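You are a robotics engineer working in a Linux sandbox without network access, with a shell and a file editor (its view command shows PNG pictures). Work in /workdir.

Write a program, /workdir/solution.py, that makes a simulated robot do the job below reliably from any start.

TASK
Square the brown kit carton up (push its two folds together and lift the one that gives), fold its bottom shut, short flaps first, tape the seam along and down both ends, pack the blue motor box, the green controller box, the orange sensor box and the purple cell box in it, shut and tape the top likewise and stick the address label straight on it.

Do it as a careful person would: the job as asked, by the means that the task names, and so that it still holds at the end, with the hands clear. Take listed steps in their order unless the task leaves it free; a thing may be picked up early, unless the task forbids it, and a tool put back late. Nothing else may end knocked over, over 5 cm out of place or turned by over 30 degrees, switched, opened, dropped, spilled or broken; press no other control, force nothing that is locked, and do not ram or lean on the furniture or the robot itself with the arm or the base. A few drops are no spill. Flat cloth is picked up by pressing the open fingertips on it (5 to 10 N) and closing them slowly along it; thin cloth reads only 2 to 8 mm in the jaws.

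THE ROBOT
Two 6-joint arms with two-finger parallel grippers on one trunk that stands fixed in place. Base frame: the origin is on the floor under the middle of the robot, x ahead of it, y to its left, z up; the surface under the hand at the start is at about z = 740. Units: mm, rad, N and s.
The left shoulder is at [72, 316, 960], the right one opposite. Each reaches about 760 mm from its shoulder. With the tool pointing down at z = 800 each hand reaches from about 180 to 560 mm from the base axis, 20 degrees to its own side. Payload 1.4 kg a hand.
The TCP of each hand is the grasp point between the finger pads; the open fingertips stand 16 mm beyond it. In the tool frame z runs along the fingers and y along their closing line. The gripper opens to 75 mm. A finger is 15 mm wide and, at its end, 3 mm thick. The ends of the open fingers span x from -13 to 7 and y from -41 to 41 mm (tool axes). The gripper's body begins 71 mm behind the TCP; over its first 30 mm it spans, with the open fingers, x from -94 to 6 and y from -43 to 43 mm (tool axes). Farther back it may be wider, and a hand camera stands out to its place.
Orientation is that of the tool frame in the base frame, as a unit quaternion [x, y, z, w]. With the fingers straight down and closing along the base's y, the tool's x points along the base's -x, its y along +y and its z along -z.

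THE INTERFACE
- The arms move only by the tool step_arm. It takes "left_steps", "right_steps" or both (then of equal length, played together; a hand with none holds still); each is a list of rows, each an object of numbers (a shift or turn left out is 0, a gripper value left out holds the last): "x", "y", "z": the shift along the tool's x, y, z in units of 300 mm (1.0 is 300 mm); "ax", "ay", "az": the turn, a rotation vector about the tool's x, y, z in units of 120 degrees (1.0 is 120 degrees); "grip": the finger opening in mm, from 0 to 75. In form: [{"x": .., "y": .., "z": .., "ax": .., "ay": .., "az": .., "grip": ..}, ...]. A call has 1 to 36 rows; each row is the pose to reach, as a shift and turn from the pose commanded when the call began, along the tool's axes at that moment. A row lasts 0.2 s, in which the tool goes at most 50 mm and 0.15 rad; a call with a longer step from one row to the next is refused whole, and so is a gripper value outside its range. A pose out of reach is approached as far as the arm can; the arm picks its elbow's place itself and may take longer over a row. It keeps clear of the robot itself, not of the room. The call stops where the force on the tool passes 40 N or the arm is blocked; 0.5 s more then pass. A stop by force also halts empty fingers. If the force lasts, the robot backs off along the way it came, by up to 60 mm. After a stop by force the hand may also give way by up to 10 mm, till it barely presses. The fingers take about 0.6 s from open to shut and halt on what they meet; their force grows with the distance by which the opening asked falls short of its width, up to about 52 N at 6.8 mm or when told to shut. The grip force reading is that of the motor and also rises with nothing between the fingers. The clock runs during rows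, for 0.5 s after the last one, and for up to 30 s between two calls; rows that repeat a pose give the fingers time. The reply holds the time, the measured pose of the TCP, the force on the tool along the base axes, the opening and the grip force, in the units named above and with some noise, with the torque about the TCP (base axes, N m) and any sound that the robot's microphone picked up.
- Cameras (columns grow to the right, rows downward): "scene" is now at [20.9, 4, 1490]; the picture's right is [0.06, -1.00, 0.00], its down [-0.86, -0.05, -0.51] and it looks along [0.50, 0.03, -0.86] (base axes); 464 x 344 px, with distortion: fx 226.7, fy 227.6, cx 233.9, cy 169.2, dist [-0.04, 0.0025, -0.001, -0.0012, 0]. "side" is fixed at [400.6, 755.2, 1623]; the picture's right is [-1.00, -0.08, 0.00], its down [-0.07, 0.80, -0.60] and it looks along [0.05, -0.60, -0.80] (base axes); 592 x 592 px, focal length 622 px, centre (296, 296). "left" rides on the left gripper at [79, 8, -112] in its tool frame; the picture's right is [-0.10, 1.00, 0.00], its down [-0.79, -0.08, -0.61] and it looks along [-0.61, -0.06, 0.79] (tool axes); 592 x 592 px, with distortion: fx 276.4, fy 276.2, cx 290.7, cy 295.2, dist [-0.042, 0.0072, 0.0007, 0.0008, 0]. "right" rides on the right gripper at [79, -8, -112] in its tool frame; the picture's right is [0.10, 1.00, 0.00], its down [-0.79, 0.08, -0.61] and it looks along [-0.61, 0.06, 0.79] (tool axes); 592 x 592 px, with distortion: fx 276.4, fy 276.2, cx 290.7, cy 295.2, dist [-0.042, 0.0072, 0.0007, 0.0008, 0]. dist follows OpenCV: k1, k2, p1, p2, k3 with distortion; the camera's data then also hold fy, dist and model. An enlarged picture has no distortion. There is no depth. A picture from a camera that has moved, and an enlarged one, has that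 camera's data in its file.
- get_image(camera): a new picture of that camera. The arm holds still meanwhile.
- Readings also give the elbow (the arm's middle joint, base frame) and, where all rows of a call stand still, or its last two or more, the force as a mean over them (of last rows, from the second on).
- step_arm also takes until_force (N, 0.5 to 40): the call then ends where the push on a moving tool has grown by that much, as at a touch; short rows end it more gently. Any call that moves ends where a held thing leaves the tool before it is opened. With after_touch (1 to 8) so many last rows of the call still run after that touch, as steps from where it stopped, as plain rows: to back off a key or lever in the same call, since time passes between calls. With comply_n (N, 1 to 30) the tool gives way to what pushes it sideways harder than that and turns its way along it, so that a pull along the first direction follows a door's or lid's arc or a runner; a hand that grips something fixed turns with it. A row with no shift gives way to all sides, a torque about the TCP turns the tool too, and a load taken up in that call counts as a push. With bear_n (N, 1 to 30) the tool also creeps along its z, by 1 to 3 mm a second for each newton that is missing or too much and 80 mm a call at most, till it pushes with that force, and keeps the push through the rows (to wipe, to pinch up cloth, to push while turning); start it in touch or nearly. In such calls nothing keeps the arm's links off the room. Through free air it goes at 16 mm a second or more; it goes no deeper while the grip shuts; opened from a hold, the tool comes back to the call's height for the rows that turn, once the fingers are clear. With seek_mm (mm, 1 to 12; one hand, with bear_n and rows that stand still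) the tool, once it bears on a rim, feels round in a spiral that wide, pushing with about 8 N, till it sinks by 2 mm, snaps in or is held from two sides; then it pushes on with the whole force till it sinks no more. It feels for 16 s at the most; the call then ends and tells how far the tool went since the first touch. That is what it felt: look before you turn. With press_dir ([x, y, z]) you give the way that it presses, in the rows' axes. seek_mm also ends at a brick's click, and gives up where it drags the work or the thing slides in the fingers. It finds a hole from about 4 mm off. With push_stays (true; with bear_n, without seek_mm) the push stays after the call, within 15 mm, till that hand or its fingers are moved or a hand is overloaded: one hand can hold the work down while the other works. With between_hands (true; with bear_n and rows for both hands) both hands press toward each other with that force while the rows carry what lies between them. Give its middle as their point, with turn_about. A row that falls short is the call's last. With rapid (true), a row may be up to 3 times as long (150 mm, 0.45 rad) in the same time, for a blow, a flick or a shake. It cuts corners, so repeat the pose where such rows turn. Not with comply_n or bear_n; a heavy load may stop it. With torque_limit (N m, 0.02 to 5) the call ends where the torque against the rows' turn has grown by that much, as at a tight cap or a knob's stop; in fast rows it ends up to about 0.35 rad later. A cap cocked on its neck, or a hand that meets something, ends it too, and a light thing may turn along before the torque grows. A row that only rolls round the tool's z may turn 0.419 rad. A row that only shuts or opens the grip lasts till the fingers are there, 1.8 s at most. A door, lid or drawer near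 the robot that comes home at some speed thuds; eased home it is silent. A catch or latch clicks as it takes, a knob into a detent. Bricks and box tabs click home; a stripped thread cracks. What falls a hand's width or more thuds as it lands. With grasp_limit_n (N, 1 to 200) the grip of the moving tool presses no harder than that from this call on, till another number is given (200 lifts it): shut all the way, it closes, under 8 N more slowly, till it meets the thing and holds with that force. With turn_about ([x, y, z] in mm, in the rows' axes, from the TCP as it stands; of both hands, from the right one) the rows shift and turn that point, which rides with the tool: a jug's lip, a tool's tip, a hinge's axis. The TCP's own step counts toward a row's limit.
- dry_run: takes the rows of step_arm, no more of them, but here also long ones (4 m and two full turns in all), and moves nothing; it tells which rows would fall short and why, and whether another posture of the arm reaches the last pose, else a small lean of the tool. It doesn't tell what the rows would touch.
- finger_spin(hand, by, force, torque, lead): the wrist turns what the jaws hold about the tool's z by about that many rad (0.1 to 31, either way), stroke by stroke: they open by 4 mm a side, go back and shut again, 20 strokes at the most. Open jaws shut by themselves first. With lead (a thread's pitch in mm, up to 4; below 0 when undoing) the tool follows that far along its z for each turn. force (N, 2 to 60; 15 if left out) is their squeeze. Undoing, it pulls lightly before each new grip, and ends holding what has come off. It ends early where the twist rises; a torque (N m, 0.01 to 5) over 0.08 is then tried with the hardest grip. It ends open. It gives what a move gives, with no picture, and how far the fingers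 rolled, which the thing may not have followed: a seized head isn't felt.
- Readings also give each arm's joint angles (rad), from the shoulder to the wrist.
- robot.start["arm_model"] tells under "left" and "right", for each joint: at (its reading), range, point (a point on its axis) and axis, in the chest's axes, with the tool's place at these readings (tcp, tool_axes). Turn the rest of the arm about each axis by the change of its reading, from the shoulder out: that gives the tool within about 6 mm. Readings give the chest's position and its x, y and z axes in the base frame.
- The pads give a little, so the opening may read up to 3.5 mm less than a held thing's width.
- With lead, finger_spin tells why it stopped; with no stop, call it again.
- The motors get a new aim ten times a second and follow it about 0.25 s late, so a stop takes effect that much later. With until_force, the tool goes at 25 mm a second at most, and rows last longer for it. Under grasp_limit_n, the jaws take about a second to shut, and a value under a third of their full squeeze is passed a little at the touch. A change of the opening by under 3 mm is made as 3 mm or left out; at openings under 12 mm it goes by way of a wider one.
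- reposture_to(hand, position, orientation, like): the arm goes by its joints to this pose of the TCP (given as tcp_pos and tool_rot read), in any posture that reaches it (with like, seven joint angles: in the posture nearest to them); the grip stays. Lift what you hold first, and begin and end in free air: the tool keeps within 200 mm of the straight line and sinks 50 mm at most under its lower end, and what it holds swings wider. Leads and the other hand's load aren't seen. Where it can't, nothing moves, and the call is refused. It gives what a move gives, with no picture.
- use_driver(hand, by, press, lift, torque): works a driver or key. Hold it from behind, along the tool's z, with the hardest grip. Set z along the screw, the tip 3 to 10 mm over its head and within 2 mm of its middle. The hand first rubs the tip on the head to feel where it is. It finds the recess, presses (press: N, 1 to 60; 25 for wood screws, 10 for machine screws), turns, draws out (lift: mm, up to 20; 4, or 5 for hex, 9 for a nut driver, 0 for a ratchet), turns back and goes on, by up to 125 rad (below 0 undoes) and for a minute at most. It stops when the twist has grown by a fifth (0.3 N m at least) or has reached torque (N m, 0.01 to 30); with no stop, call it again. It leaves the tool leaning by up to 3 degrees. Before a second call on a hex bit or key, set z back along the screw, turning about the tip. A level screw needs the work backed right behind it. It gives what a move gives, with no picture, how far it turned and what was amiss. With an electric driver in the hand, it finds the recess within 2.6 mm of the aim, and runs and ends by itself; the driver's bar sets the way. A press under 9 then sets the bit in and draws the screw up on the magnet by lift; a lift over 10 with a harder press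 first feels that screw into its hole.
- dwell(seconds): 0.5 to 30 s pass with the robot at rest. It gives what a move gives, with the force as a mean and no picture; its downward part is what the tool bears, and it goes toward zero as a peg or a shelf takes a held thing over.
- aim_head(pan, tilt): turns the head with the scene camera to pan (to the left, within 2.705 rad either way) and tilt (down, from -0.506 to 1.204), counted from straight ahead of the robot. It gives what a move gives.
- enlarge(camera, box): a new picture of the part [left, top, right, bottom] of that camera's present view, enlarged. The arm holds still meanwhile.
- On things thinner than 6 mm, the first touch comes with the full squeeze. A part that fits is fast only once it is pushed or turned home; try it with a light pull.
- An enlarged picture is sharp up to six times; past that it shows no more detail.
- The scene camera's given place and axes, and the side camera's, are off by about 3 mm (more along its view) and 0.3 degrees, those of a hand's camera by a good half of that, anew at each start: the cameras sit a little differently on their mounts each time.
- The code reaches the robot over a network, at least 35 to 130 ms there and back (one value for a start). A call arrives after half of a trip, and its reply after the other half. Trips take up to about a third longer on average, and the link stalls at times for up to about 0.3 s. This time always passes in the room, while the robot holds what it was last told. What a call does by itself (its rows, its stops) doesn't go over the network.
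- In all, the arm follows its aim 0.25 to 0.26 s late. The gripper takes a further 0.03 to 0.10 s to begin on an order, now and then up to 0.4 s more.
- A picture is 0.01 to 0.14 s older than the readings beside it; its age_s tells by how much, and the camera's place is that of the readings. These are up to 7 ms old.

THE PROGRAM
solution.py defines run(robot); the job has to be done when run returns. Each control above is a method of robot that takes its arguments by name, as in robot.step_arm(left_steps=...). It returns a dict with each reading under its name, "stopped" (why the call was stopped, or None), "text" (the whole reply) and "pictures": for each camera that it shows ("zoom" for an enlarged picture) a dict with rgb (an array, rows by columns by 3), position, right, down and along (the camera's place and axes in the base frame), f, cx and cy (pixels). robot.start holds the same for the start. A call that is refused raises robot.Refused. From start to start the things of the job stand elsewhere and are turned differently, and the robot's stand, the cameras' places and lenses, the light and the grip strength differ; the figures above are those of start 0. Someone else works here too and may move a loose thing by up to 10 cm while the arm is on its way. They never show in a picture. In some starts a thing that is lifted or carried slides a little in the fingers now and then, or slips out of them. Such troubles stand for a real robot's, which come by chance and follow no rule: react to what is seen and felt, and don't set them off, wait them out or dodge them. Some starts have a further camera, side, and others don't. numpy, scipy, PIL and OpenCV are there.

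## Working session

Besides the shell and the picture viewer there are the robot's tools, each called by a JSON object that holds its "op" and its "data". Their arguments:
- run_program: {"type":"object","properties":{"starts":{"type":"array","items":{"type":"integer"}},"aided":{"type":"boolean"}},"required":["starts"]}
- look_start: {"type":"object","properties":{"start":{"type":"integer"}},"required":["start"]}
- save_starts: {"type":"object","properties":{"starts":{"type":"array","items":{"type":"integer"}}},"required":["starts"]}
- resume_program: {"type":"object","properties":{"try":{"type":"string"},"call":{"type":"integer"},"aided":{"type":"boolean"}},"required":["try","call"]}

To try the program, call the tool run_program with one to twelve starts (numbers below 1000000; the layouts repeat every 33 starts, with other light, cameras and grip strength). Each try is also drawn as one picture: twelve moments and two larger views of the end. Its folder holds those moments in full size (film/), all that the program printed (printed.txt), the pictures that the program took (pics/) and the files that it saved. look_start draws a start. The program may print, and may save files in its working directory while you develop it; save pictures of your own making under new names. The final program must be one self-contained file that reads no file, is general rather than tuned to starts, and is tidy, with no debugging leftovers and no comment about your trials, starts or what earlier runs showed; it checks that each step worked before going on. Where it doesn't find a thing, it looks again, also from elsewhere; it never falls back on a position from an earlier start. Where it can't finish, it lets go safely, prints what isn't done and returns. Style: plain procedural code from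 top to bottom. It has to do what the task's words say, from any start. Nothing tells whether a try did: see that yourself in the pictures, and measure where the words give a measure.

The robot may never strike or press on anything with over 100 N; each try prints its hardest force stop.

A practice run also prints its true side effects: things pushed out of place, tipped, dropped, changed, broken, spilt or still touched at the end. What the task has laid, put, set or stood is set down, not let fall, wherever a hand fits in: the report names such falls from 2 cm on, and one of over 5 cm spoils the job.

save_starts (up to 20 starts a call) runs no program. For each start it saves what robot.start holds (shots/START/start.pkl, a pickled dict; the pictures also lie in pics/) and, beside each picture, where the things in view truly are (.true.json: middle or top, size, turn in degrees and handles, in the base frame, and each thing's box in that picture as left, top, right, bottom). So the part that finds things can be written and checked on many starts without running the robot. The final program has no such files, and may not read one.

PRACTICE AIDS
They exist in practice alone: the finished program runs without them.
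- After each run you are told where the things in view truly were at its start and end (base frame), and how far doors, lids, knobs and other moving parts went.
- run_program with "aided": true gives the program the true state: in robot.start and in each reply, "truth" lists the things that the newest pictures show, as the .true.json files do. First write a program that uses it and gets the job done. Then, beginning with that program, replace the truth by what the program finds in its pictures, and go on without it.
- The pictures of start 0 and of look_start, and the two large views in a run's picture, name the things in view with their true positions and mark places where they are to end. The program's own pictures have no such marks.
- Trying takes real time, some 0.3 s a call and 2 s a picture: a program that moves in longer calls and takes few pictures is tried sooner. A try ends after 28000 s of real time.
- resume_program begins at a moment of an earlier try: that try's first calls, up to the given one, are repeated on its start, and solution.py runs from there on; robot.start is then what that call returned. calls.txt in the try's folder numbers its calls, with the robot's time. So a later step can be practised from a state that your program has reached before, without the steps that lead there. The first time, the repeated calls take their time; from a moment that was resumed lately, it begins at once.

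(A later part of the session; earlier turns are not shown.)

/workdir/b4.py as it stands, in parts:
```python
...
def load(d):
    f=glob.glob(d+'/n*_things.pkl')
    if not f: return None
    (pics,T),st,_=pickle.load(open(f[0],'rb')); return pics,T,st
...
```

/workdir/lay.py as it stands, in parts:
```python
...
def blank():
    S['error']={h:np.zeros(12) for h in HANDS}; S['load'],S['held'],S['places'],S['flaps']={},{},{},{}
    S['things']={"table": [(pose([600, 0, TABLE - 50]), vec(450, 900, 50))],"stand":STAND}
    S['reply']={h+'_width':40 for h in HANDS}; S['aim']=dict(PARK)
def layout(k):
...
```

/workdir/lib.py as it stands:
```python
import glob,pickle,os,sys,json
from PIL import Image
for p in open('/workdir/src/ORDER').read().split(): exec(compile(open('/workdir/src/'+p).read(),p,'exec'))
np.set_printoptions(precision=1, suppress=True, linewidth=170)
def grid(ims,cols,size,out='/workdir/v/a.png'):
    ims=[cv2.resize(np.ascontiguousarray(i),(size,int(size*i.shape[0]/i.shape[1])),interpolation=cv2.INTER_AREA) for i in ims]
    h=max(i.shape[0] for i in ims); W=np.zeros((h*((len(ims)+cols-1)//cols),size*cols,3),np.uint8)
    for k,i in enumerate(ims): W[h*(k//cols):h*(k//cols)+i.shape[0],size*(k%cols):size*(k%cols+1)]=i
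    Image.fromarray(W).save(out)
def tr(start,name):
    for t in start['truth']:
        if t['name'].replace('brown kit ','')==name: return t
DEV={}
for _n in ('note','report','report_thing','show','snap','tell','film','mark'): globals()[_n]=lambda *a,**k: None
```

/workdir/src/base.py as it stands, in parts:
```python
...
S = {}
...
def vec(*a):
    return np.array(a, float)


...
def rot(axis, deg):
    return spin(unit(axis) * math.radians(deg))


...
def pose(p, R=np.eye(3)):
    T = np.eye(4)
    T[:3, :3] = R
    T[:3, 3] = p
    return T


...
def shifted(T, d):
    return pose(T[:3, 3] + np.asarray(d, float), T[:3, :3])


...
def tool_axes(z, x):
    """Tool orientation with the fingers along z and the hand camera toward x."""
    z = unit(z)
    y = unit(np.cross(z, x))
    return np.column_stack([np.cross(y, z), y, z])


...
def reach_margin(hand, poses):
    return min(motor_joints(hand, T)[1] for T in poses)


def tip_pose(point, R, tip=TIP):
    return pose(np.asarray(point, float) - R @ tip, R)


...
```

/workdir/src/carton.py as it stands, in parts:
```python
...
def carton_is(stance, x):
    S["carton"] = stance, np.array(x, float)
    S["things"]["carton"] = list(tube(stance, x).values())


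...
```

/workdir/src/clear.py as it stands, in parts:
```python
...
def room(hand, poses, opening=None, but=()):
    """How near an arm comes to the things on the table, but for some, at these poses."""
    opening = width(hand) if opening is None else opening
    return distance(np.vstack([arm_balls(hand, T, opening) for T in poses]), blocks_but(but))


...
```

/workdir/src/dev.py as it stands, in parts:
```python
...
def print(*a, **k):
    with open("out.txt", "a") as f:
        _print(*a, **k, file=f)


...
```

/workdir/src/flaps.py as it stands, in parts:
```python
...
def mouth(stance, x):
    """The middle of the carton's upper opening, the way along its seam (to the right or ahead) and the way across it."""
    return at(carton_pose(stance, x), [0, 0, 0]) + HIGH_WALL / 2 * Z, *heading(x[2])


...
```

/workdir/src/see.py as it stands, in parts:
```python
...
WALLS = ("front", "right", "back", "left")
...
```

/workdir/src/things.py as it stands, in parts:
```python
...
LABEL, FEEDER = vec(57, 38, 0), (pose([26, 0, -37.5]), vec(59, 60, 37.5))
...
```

View /workdir/v/a.png

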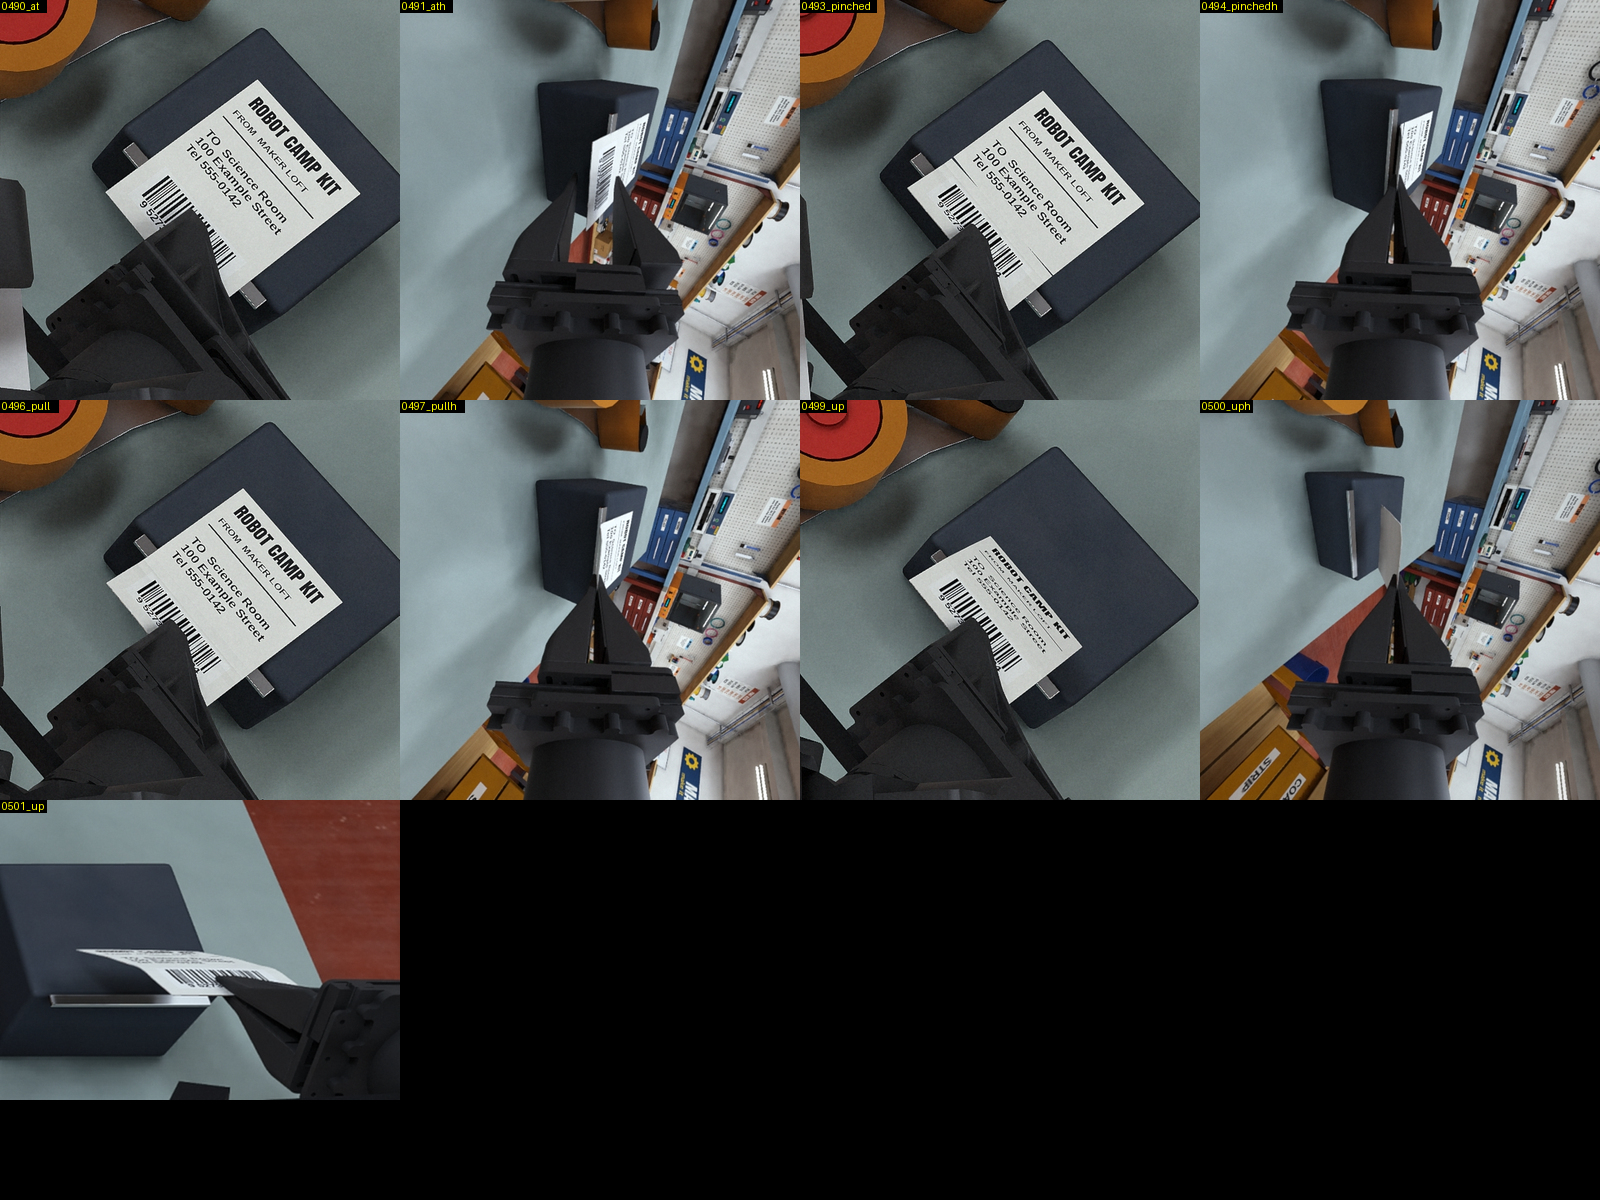

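```bash
cd /workdir; cat > e2.py <<'E'
from lay import *
def pinch(alpha,pitch,cam):
    return tip_pose(vec(-43,-np.clip(alpha/45,-1,1)*20,0),rot(Y,pitch)@rot(Z,alpha)@tool_axes(X,cam*Y))
AL=(-40,-20,0,15,30,45,60)
res={}
for k in range(33):
    layout(k); L=S['places']['label']
    for a,p,c in itertools.product(AL,(15,25,35,45,55),(1,-1)):
        T=L@pinch(a,p,c); back=shifted(T,-30*L[:3,0]); out=shifted(T,L[:3,:3]@vec(-40,0,90))
        m=120*reach_margin('right',[T,back,out])
        S['things']['label']=[(L@FEEDER[0],FEEDER[1])]
        res[k,a,p,c]=min(m,room('right',[T,back,out],24,['label']), 12+room('right',[T],24))
for c in (1,-1):
    print('feeder cam',c)
    for p in (15,25,35,45,55):
        print(p,[int(sum(res[k,a,p,c]>4 for k in range(33))) for a in AL])
blank(); S['flaps']={(w,e):90 for w in WALLS for e in (-1,1)}
for cy,half in itertools.product((-50,20,95),(-1,1)):
  x=vec(430,cy,-22,90); carton_is('upright',x); o,u,w=mouth('upright',x)
  P=pose(o+half*33*w+6*Z,rot(Z,x[2]))
  print('carton',cy,half)
  for c in (1,-1):
    for p in (20,30,40):
        out=[]
        for a in AL:
            T=P@pinch(a,p,c); ways=[T,shifted(T,35*u+100*Z),shifted(T,-35*u)]
            out.append((round(120*reach_margin('right',ways)),round(room('right',ways,6))))
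        print('  ',c,p,out)
E
python3 e2.py
```

```text
feeder cam 1
15 [4, 5, 20, 27, 26, 15, 7]
25 [14, 24, 28, 30, 29, 17, 6]
35 [27, 30, 32, 31, 29, 18, 6]
45 [27, 31, 32, 33, 31, 19, 7]
55 [28, 33, 33, 33, 29, 17, 7]
feeder cam -1
15 [0, 1, 6, 7, 5, 5, 2]
25 [2, 13, 21, 13, 5, 5, 1]
35 [6, 24, 21, 11, 7, 4, 0]
45 [9, 28, 19, 11, 7, 4, 0]
55 [11, 28, 20, 12, 7, 4, 0]
carton -50 -1
   1 20 [(-96, -4), (-80, -1), (-130, -6), (-42, -14), (-6, -18), (-65, -30), (-83, -34)]
   1 30 [(-86, -1), (-108, -1), (-119, -1), (-59, -2), (-19, -1), (-25, -7), (-60, -28)]
   1 40 [(-83, -1), (-128, -1), (-110, 0), (-67, -2), (-33, -1), (-12, -1), (-35, -15)]
   -1 20 [(-114, -7), (-17, -7), (37, -1), (47, -2), (45, -12), (-11, -18), (-64, -27)]
   -1 30 [(-99, -9), (-2, -3), (58, -1), (67, -1), (52, 0), (23, -1), (-28, -3)]
   -1 40 [(-89, -4), (-3, -2), (80, 0), (88, -2), (58, 0), (27, -1), (9, -2)]
carton -50 1
   1 20 [(-125, -2), (-73, -1), (-130, -1), (-45, -7), (-3, -8), (-19, -19), (-44, -10)]
   1 30 [(-112, 0), (-101, -1), (-121, -1), (-63, -2), (-24, -10), (-4, -11), (-24, -11)]
   1 40 [(-102, -1), (-121, -1), (-114, 0), (-72, -2), (-40, -1), (-20, -3), (-11, -10)]
   -1 20 [(-115, -1), (-66, -1), (37, -1), (47, -2), (70, -2), (20, -9), (-21, -24)]
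   -1 30 [(-100, -1), (-49, -1), (58, -1), (67, -1), (86, 0), (54, -2), (6, -11)]
   -1 40 [(-93, -1), (-44, -2), (49, 0), (88, -2), (92, 0), (59, -1), (32, -3)]
carton 20 -1
   1 20 [(-129, -4), (-58, -1), (-121, -6), (-64, -14), (-11, -18), (-21, -29), (-52, -22)]
   1 30 [(-116, -1), (-89, -1), (-121, -1), (-78, -2), (-33, -1), (-9, -4), (-32, -18)]
   1 40 [(-106, -1), (-111, -1), (-127, 0), (-85, -2), (-49, -1), (-26, -1), (-15, -8)]
   -1 20 [(-119, -7), (-74, -7), (37, -1), (42, -2), (63, -12), (20, -18), (-23, -26)]
   -1 30 [(-104, -9), (-57, -3), (58, -1), (63, -1), (80, 0), (54, -1), (5, -1)]
   -1 40 [(-93, -4), (-51, -2), (50, 0), (84, -2), (92, 0), (57, -1), (31, -2)]
carton 20 1
   1 20 [(-128, -2), (-84, -1), (-123, -1), (-62, -7), (-12, -8), (9, -10), (-17, -10)]
   1 30 [(-114, 0), (-86, -1), (-123, -1), (-78, -2), (-36, -10), (-12, -11), (-1, -11)]
   1 40 [(-105, -1), (-107, -1), (-128, 0), (-86, -2), (-52, -1), (-30, -3), (-19, -10)]
   -1 20 [(-141, -1), (-79, -1), (12, -1), (43, -2), (64, -2), (45, -9), (8, -18)]
   -1 30 [(-139, -1), (-76, -1), (11, -1), (63, -1), (80, 0), (76, -2), (30, -11)]
   -1 40 [(-139, -1), (-77, -2), (1, 0), (62, -2), (99, 0), (91, -1), (52, -3)]
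carton 95 -1
   1 20 [(-130, -4), (-93, -1), (-117, -6), (-82, -14), (-21, -18), (5, -24), (-19, -12)]
   1 30 [(-117, -1), (-76, -1), (-127, -1), (-93, -2), (-45, -1), (-17, -1), (-4, -7)]
   1 40 [(-108, -1), (-97, -1), (-125, 0), (-98, -2), (-61, -1), (-36, -1), (-23, -1)]
   -1 20 [(-141, -7), (-83, -7), (-15, -1), (40, -2), (58, -12), (49, -18), (9, -26)]
   -1 30 [(-139, -9), (-79, -3), (5, -1), (60, -1), (74, 0), (80, -1), (32, -1)]
   -1 40 [(-139, -4), (-79, -2), (-5, 0), (59, -2), (93, 0), (93, -1), (53, -2)]
carton 95 1
   1 20 [(-142, -2), (-91, -1), (-119, -1), (-78, -7), (-20, -8), (5, -9), (11, -10)]
   1 30 [(-142, 0), (-74, -1), (-127, -1), (-91, -2), (-45, -10), (-18, -11), (-5, -11)]
   1 40 [(-144, -1), (-96, -1), (-125, 0), (-98, -2), (-62, -1), (-38, -3), (-25, -10)]
   -1 20 [(-193, -1), (-135, -1), (-51, -1), (32, -2), (59, -2), (73, -9), (35, -13)]
   -1 30 [(-192, -1), (-131, -1), (-46, -1), (22, -1), (75, 0), (100, -2), (55, -11)]
   -1 40 [(-191, -1), (-131, -2), (-53, 0), (10, -2), (69, 0), (115, -1), (73, -3)]
```

```bash
cd /workdir; ls runs/087_start45/pics | tail -12; cat > e3.py <<'E'
from lay import *
import json,glob
f=sorted(glob.glob('runs/087_start45/pics/*zoom*.json'))
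def ray(j,px,scale):
    c=json.load(open(j)); u,v=np.array(px)*scale
    d=np.array(c['along'])+np.array(c['right'])*(u-c['cx'])/c['f']+np.array(c['down'])*(v-c['cy'])/c['f']
    return np.array(c['position']),d
for px in ((190,137),(281,247),(118,176),(210,303)):
    o,d=ray(f[-2],px,592/400)
    for y in (-412,-488):
        print(px,y,o+d*(y-o[1])/d[1])
o,d=ray(f[-1],(78,149),464/400); print(o+d*(-412-o[1])/d[1])
E
python3 e3.py
```

```text
575_right.json
575_right.png
577_zoom.json
577_zoom.png
578_right.json
578_right.png
580_zoom.json
580_zoom.png
581_right.json
581_right.png
582_zoom.json
582_zoom.png
(190, 137) -412 [ 534.  -412.   822.8]
(190, 137) -488 [ -13.8 -488.  1955.9]
(281, 247) -412 [-1315.6  -412.   4659.6]
(281, 247) -488 [ 515.1 -488.   858.7]
(118, 176) -412 [ 446.  -412.   905.2]
(118, 176) -488 [  11.3 -488.  1932.3]
(210, 303) -412 [-1108.9  -412.   4623.8]
(210, 303) -488 [ 456.  -488.   868.9]
[ 523.6 -412.   839.7]
```

```bash
cd /workdir; ls; cat src/ORDER; wc -l src/*.py; cat src/base.py
```

```text
a1.py
a10.py
a11.py
a12.py
a13.py
a14.py
a15.py
a16.py
a17.py
a18.py
a19.py
a2.py
a20.py
a21.py
a22.py
a23.py
a24.py
a25.py
a3.py
a4.py
a5.py
a6.py
a7.py
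a8.py
a9.py
b1.py
b2.py
b3.py
b4.py
b5.py
b6.py
b7.py
b8.py
c1.py
c2.py
c3.py
c4.py
d1.py
d2.py
d3.py
dry.py
e1.py
e2.py
e3.py
exp
lay.py
lib.py
mk.py
pics
runs
sheet.py
shots
solution.py
src
start0
tab.py
tm.py
v
base.py clear.py see.py cal.py carton.py things.py square.py turn.py flaps.py tape.py pack.py
  312 src/base.py
  122 src/cal.py
  135 src/carton.py
   94 src/clear.py
  145 src/dev.py
  148 src/flaps.py
  108 src/pack.py
  219 src/see.py
   96 src/square.py
  214 src/tape.py
  195 src/things.py
  146 src/turn.py
 1934 total
import itertools
import math
import numpy as np
import cv2
from scipy.spatial.transform import Rotation

HANDS = ("left", "right")
SIDE = {"left": 1.0, "right": -1.0}
TABLE = 740.0
X, Y, Z = np.eye(3)
S = {}


class Trouble(Exception):
    """A step that cannot be finished."""


# ---------------------------------------------------------------- geometry

def vec(*a):
    return np.array(a, float)


def unit(v):
    v = np.asarray(v, float)
    return v / np.linalg.norm(v)


def spin(w):
    """The rotation by a rotation vector in rad."""
    return cv2.Rodrigues(np.asarray(w, float))[0]


def rot(axis, deg):
    return spin(unit(axis) * math.radians(deg))


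def rotvec(R):
    return Rotation.from_matrix(R).as_rotvec()


def pose(p, R=np.eye(3)):
    T = np.eye(4)
    T[:3, :3] = R
    T[:3, 3] = p
    return T


def inv(T):
    return pose(-T[:3, :3].T @ T[:3, 3], T[:3, :3].T)


def at(T, p):
    return np.asarray(p, float) @ T[:3, :3].T + T[:3, 3]


def nudge(x):
    """A small change of pose from three shifts in mm and three turns in degrees."""
    return pose(x[:3], spin(np.radians(x[3:6])))


def shifted(T, d):
    return pose(T[:3, 3] + np.asarray(d, float), T[:3, :3])


def turned(T, point, axis, deg):
    R = rot(axis, deg)
    return pose(point + R @ (T[:3, 3] - point), R @ T[:3, :3])


def tool_axes(z, x):
    """Tool orientation with the fingers along z and the hand camera toward x."""
    z = unit(z)
    y = unit(np.cross(z, x))
    return np.column_stack([np.cross(y, z), y, z])


def blend(A, B, t):
    w = rotvec(A[:3, :3].T @ B[:3, :3])
    return pose(A[:3, 3] + t * (B[:3, 3] - A[:3, 3]), A[:3, :3] @ spin(w * t))


def gap(A, B):
    return np.linalg.norm(A[:3, 3] - B[:3, 3]), np.linalg.norm(rotvec(A[:3, :3].T @ B[:3, :3]))


# ---------------------------------------------------------------- kinematics

LOW = vec(-2.583, -1.536, 0.035, -1.536, 0.035, -2.059)
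HIGH = vec(3.019, 2.059, 3.054, 1.536, 3.107, 2.059)
WRIST = vec(-44.0, 0.0, -166.3)
UPPER, FORE, FORE_BEND, NECK = 264.0, math.hypot(60, 245), math.atan2(60, 245), 74.0
TIP = vec(-3.0, 0.0, 16.0)
STIFF = vec(80, 80, 80, 10, 11, 10)
FLEX = np.radians([0.06, 0.06, 0.06, 0.5, 0.5, 0.5])
WIND_UP, WIND_UP_PER_N = 34.0, 5.0
STAND = [(pose([-30, 0, 1100]), vec(32, 32, 400), 32), (pose([0, 0, 870]), vec(150, 420, 20))]


def chain(hand, q):
    """Points and axes of the six joints, and the tool pose, for joint angles q."""
    s = SIDE[hand]
    points = np.array([[60, 0, 919], [80, 0, 960], [80, 0, 1224], [20, 0, 1469], [20, 0, 1543], [20, 0, 1543.0]])
    points[:, 1] = 300 * s
    axes = np.array([-s * Z, Y, Y, Y, -s * X, Y])
    T = pose([64, 133.7 * s, 1543], np.column_stack([X, s * Z, -s * Y]))
    for i in range(5, -1, -1):
        R = spin(axes[i] * q[i])
        points[i + 1:] = (points[i + 1:] - points[i]) @ R.T + points[i]
        axes[i + 1:] = axes[i + 1:] @ R.T
        T = pose(R @ (T[:3, 3] - points[i]) + points[i], R @ T[:3, :3])
    return points, axes, T


def joints_for(hand, T):
    """Joint angles for a tool pose and their least distance from a limit in rad (below 0: out of reach)."""
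    s = SIDE[hand]
    w = at(T, WRIST) - vec(60, 300 * s, 960)
    swing = math.atan2(w[1], w[0])
    c, n = math.cos(swing), math.sin(swing)
    R = np.array([[c, n, 0], [-n, c, 0], [0, 0, 1]]) @ T[:3, :3]
    z = R[:, 2]
    q5 = math.acos(max(-1, min(1, -s * z[1])))
    pitch = math.atan2(z[0], z[2])
    if pitch < -1.0:
        pitch += 2 * math.pi
    out = math.hypot(w[0], w[1]) - 20 - NECK * math.sin(pitch)
    up = w[2] - NECK * math.cos(pitch)
    d = math.hypot(out, up)
    bend = math.acos(max(-1, min(1, (d * d - UPPER ** 2 - FORE ** 2) / (2 * UPPER * FORE))))
    q2 = math.atan2(out, up) - math.atan2(FORE * math.sin(bend), UPPER + FORE * math.cos(bend))
    q3 = bend + FORE_BEND
    ref = vec(math.cos(pitch), 0, -math.sin(pitch))
    q6 = math.atan2(-s * np.cross(ref, R[:, 0]) @ z, ref @ R[:, 0])
    q = vec(-s * swing, q2, q3, pitch - q2 - q3, q5, q6)
    margin = min((q - LOW).min(), (HIGH - q).min(), (UPPER + FORE - d) / 150)
    return q, margin


def weight_torque(hand, q):
    """What the arm's own weight does to each joint, in N m."""
    points, axes, T = chain(hand, q)
    centres = np.vstack([points[1], (points[1:4] + points[2:5]) / 2, points[4], at(T, [-27, 0, -101])])
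    weights = vec(0, 13.7, 9.8, 4.4, 3.9, 7.2)
    total = np.cumsum(weights[::-1])[::-1]
    levers = np.cumsum((centres * weights[:, None])[::-1], 0)[::-1] - total[:, None] * points
    return (axes[:, 1] * levers[:, 0] - axes[:, 0] * levers[:, 1]) / 1000


def true_pose(hand, q, error=None):
    """Where the tool truly is at motor angles q; error holds the joints' zero errors and the arm's base error."""
    error = S["error"][hand] if error is None else error
    base = pose([60, 300 * SIDE[hand], 920])
    T = chain(hand, q + np.radians(error[:6]) + FLEX * weight_torque(hand, q))[2]
    return base @ nudge(error[6:12]) @ inv(base) @ T


def motor_joints(hand, T):
    """Motor angles that put the tool truly at T, and their least distance from a limit."""
    error = S["error"][hand]
    base = pose([60, 300 * SIDE[hand], 920])
    q, margin = joints_for(hand, base @ inv(nudge(error[6:12])) @ inv(base) @ T)
    q = q - np.radians(error[:6]) - FLEX * weight_torque(hand, q)
    straight = 1 - math.cos(max(0.0, q[2] - FORE_BEND) / 2)
    return q, min(margin, (q - LOW).min(), (HIGH - q).min(), straight * 3.4)


def reach_margin(hand, poses):
    return min(motor_joints(hand, T)[1] for T in poses)


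def tip_pose(point, R, tip=TIP):
    return pose(np.asarray(point, float) - R @ tip, R)


def give(hand, q, push, point):
    """How far each joint has to be wound up for the tool to exert push (N) at one of its points."""
    points, axes, T = chain(hand, q)
    return (axes * np.cross(at(T, point) - points, np.asarray(push, float))).sum(1) / 1000 * (1 / STIFF + FLEX)


def pressing(hand, T, push, point=TIP):
    """The pose to command so that the soft arm rests at T while it exerts push (N) at a point of the tool,
    or as much of it as the arm allows without taking itself for blocked."""
    q = motor_joints(hand, T)[0]
    wound = give(hand, q, push, point)
    aim = true_pose(hand, q + wound)
    far = np.linalg.norm(aim[:3, 3] - T[:3, 3]) - WIND_UP_PER_N * np.linalg.norm(push)
    return aim if far < WIND_UP else true_pose(hand, q + wound * WIND_UP / far)


def carrying(hand, q):
    """Motor angles that make up for the weight of what the hand holds."""
    weight, point = S["load"].get(hand, (0.0, TIP))
    return q + give(hand, q, weight * Z, point) if weight else q


# ---------------------------------------------------------------- moving

def begin(robot):
    S["robot"] = robot
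    S["reply"] = robot.start
    S["error"] = {h: np.zeros(12) for h in HANDS}
    S["load"], S["held"], S["places"], S["flaps"] = {}, {}, {}, {}
    S["heard"], S["stopped"] = "", set()
    S["things"] = {"table": [(pose([600, 0, TABLE - 50]), vec(450, 900, 50))], "stand": STAND}
    S["sent"] = {h: read_pose(h) for h in HANDS}
    S["aim"] = {h: where(h) for h in HANDS}


def read_pose(hand):
    r = S["reply"]
    return pose(r[hand + "_tcp_pos"], Rotation.from_quat(r[hand + "_tool_rot"]).as_matrix())


def under_load(hand, q):
    """Motor angles q with the give of the links under what the hand is pressing on."""
    return q - FLEX * STIFF * (joints_for(hand, S["sent"][hand])[0] - q)


def where(hand):
    return true_pose(hand, under_load(hand, joints_for(hand, read_pose(hand))[0]))


def force(hand):
    return np.array(S["reply"][hand + "_wrist_force"], float)


def width(hand):
    return S["reply"][hand + "_width"]


def call(name, **args):
    r = getattr(S["robot"], name)(**args)
    if "left_tcp_pos" in r:
        S["reply"] = r
    S["heard"] += "".join(line for line in r["text"].split("\n") if line.startswith("heard"))
    return r


def row_for(start, T, grip):
    D = inv(start) @ T
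    row = dict(zip(("x", "y", "z"), map(float, D[:3, 3] / 300)))
    row.update(zip(("ax", "ay", "az"), map(float, rotvec(D[:3, :3]) / math.radians(120))))
    if grip is not None:
        row["grip"] = float(grip)
    return row


def move(paths, speed=200.0, turn=0.68, grips=None, hold=0, **options):
    """Takes the hands through their lists of poses together; tells why it stopped early, or None."""
    paths = {h: ([p] if isinstance(p, np.ndarray) and p.ndim == 2 else list(p)) for h, p in paths.items()}
    grips = grips or {}
    for h in grips:
        paths.setdefault(h, [S["aim"][h]])
    last = {h: S["aim"][h] for h in paths}
    aims = []
    for k in range(max(len(p) for p in paths.values())):
        goal = {h: p[min(k, len(p) - 1)] for h, p in paths.items()}
        gaps = [gap(last[h], goal[h]) for h in paths]
        n = max(1, math.ceil(max(max(d / speed, a / turn) for d, a in gaps) / 0.2 - 1e-6))
        aims += [{h: blend(last[h], goal[h], (i + 1) / n) for h in paths} for i in range(n)]
        last = goal
    aims += [last] * hold
    if speed > 225 or turn > 0.7:
        options["rapid"] = True
    rows = []
    for aim in aims:
        solved = {h: motor_joints(h, T) for h, T in aim.items()}
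        for h, (q, margin) in solved.items():
            if margin < 0:
                raise Trouble(f"the {h} hand can't reach {aim[h][:3, 3].round()} with joints {np.degrees(q).round()}")
        rows.append({h: chain(h, carrying(h, q))[2] for h, (q, margin) in solved.items()})
    first = 0
    while first < len(rows):
        end = first + 1
        while end < min(len(rows), first + 36) and all(gap(S["sent"][h], T)[1] < 2.0 for h, T in rows[end].items()):
            end += 1
        steps = {h + "_steps": [row_for(S["sent"][h], row[h], grips.get(h)) for row in rows[first:end]] for h in paths}
        reply = call("step_arm", **steps, **options)
        if reply["stopped"] or "as far as the arm can" in reply["text"]:
            S["stopped"] = set(HANDS)
            for h in paths:
                S["sent"][h] = read_pose(h)
                S["aim"][h] = where(h)
            return reply["stopped"] or "out of reach"
        S["sent"].update(rows[end - 1])
        S["aim"].update(aims[end - 1])
        first = end
    return None


def start_afresh(hand):
    """After a stop the commanded pose is known only roughly; an absolute move on the spot makes it known again."""
    r, T = S["reply"], read_pose(hand)
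    try:
        call("reposture_to", hand=hand, position=r[hand + "_tcp_pos"], orientation=r[hand + "_tool_rot"], like=r[hand + "_joint angles"])
    except S["robot"].Refused:
        return
    S["sent"][hand] = T
    S["aim"][hand] = where(hand)
    S["stopped"].discard(hand)


def settle(goals, within=1.5, tries=2):
    """Makes up for the joints' friction till the fingertips are at their goals."""
    for _ in range(tries):
        off = {h: at(T, TIP) - at(where(h), TIP) for h, T in goals.items()}
        paths = {h: shifted(S["aim"][h], d * min(1.0, 8 / np.linalg.norm(d))) for h, d in off.items() if np.linalg.norm(d) > within}
        if not paths:
            return
        move(paths)
```

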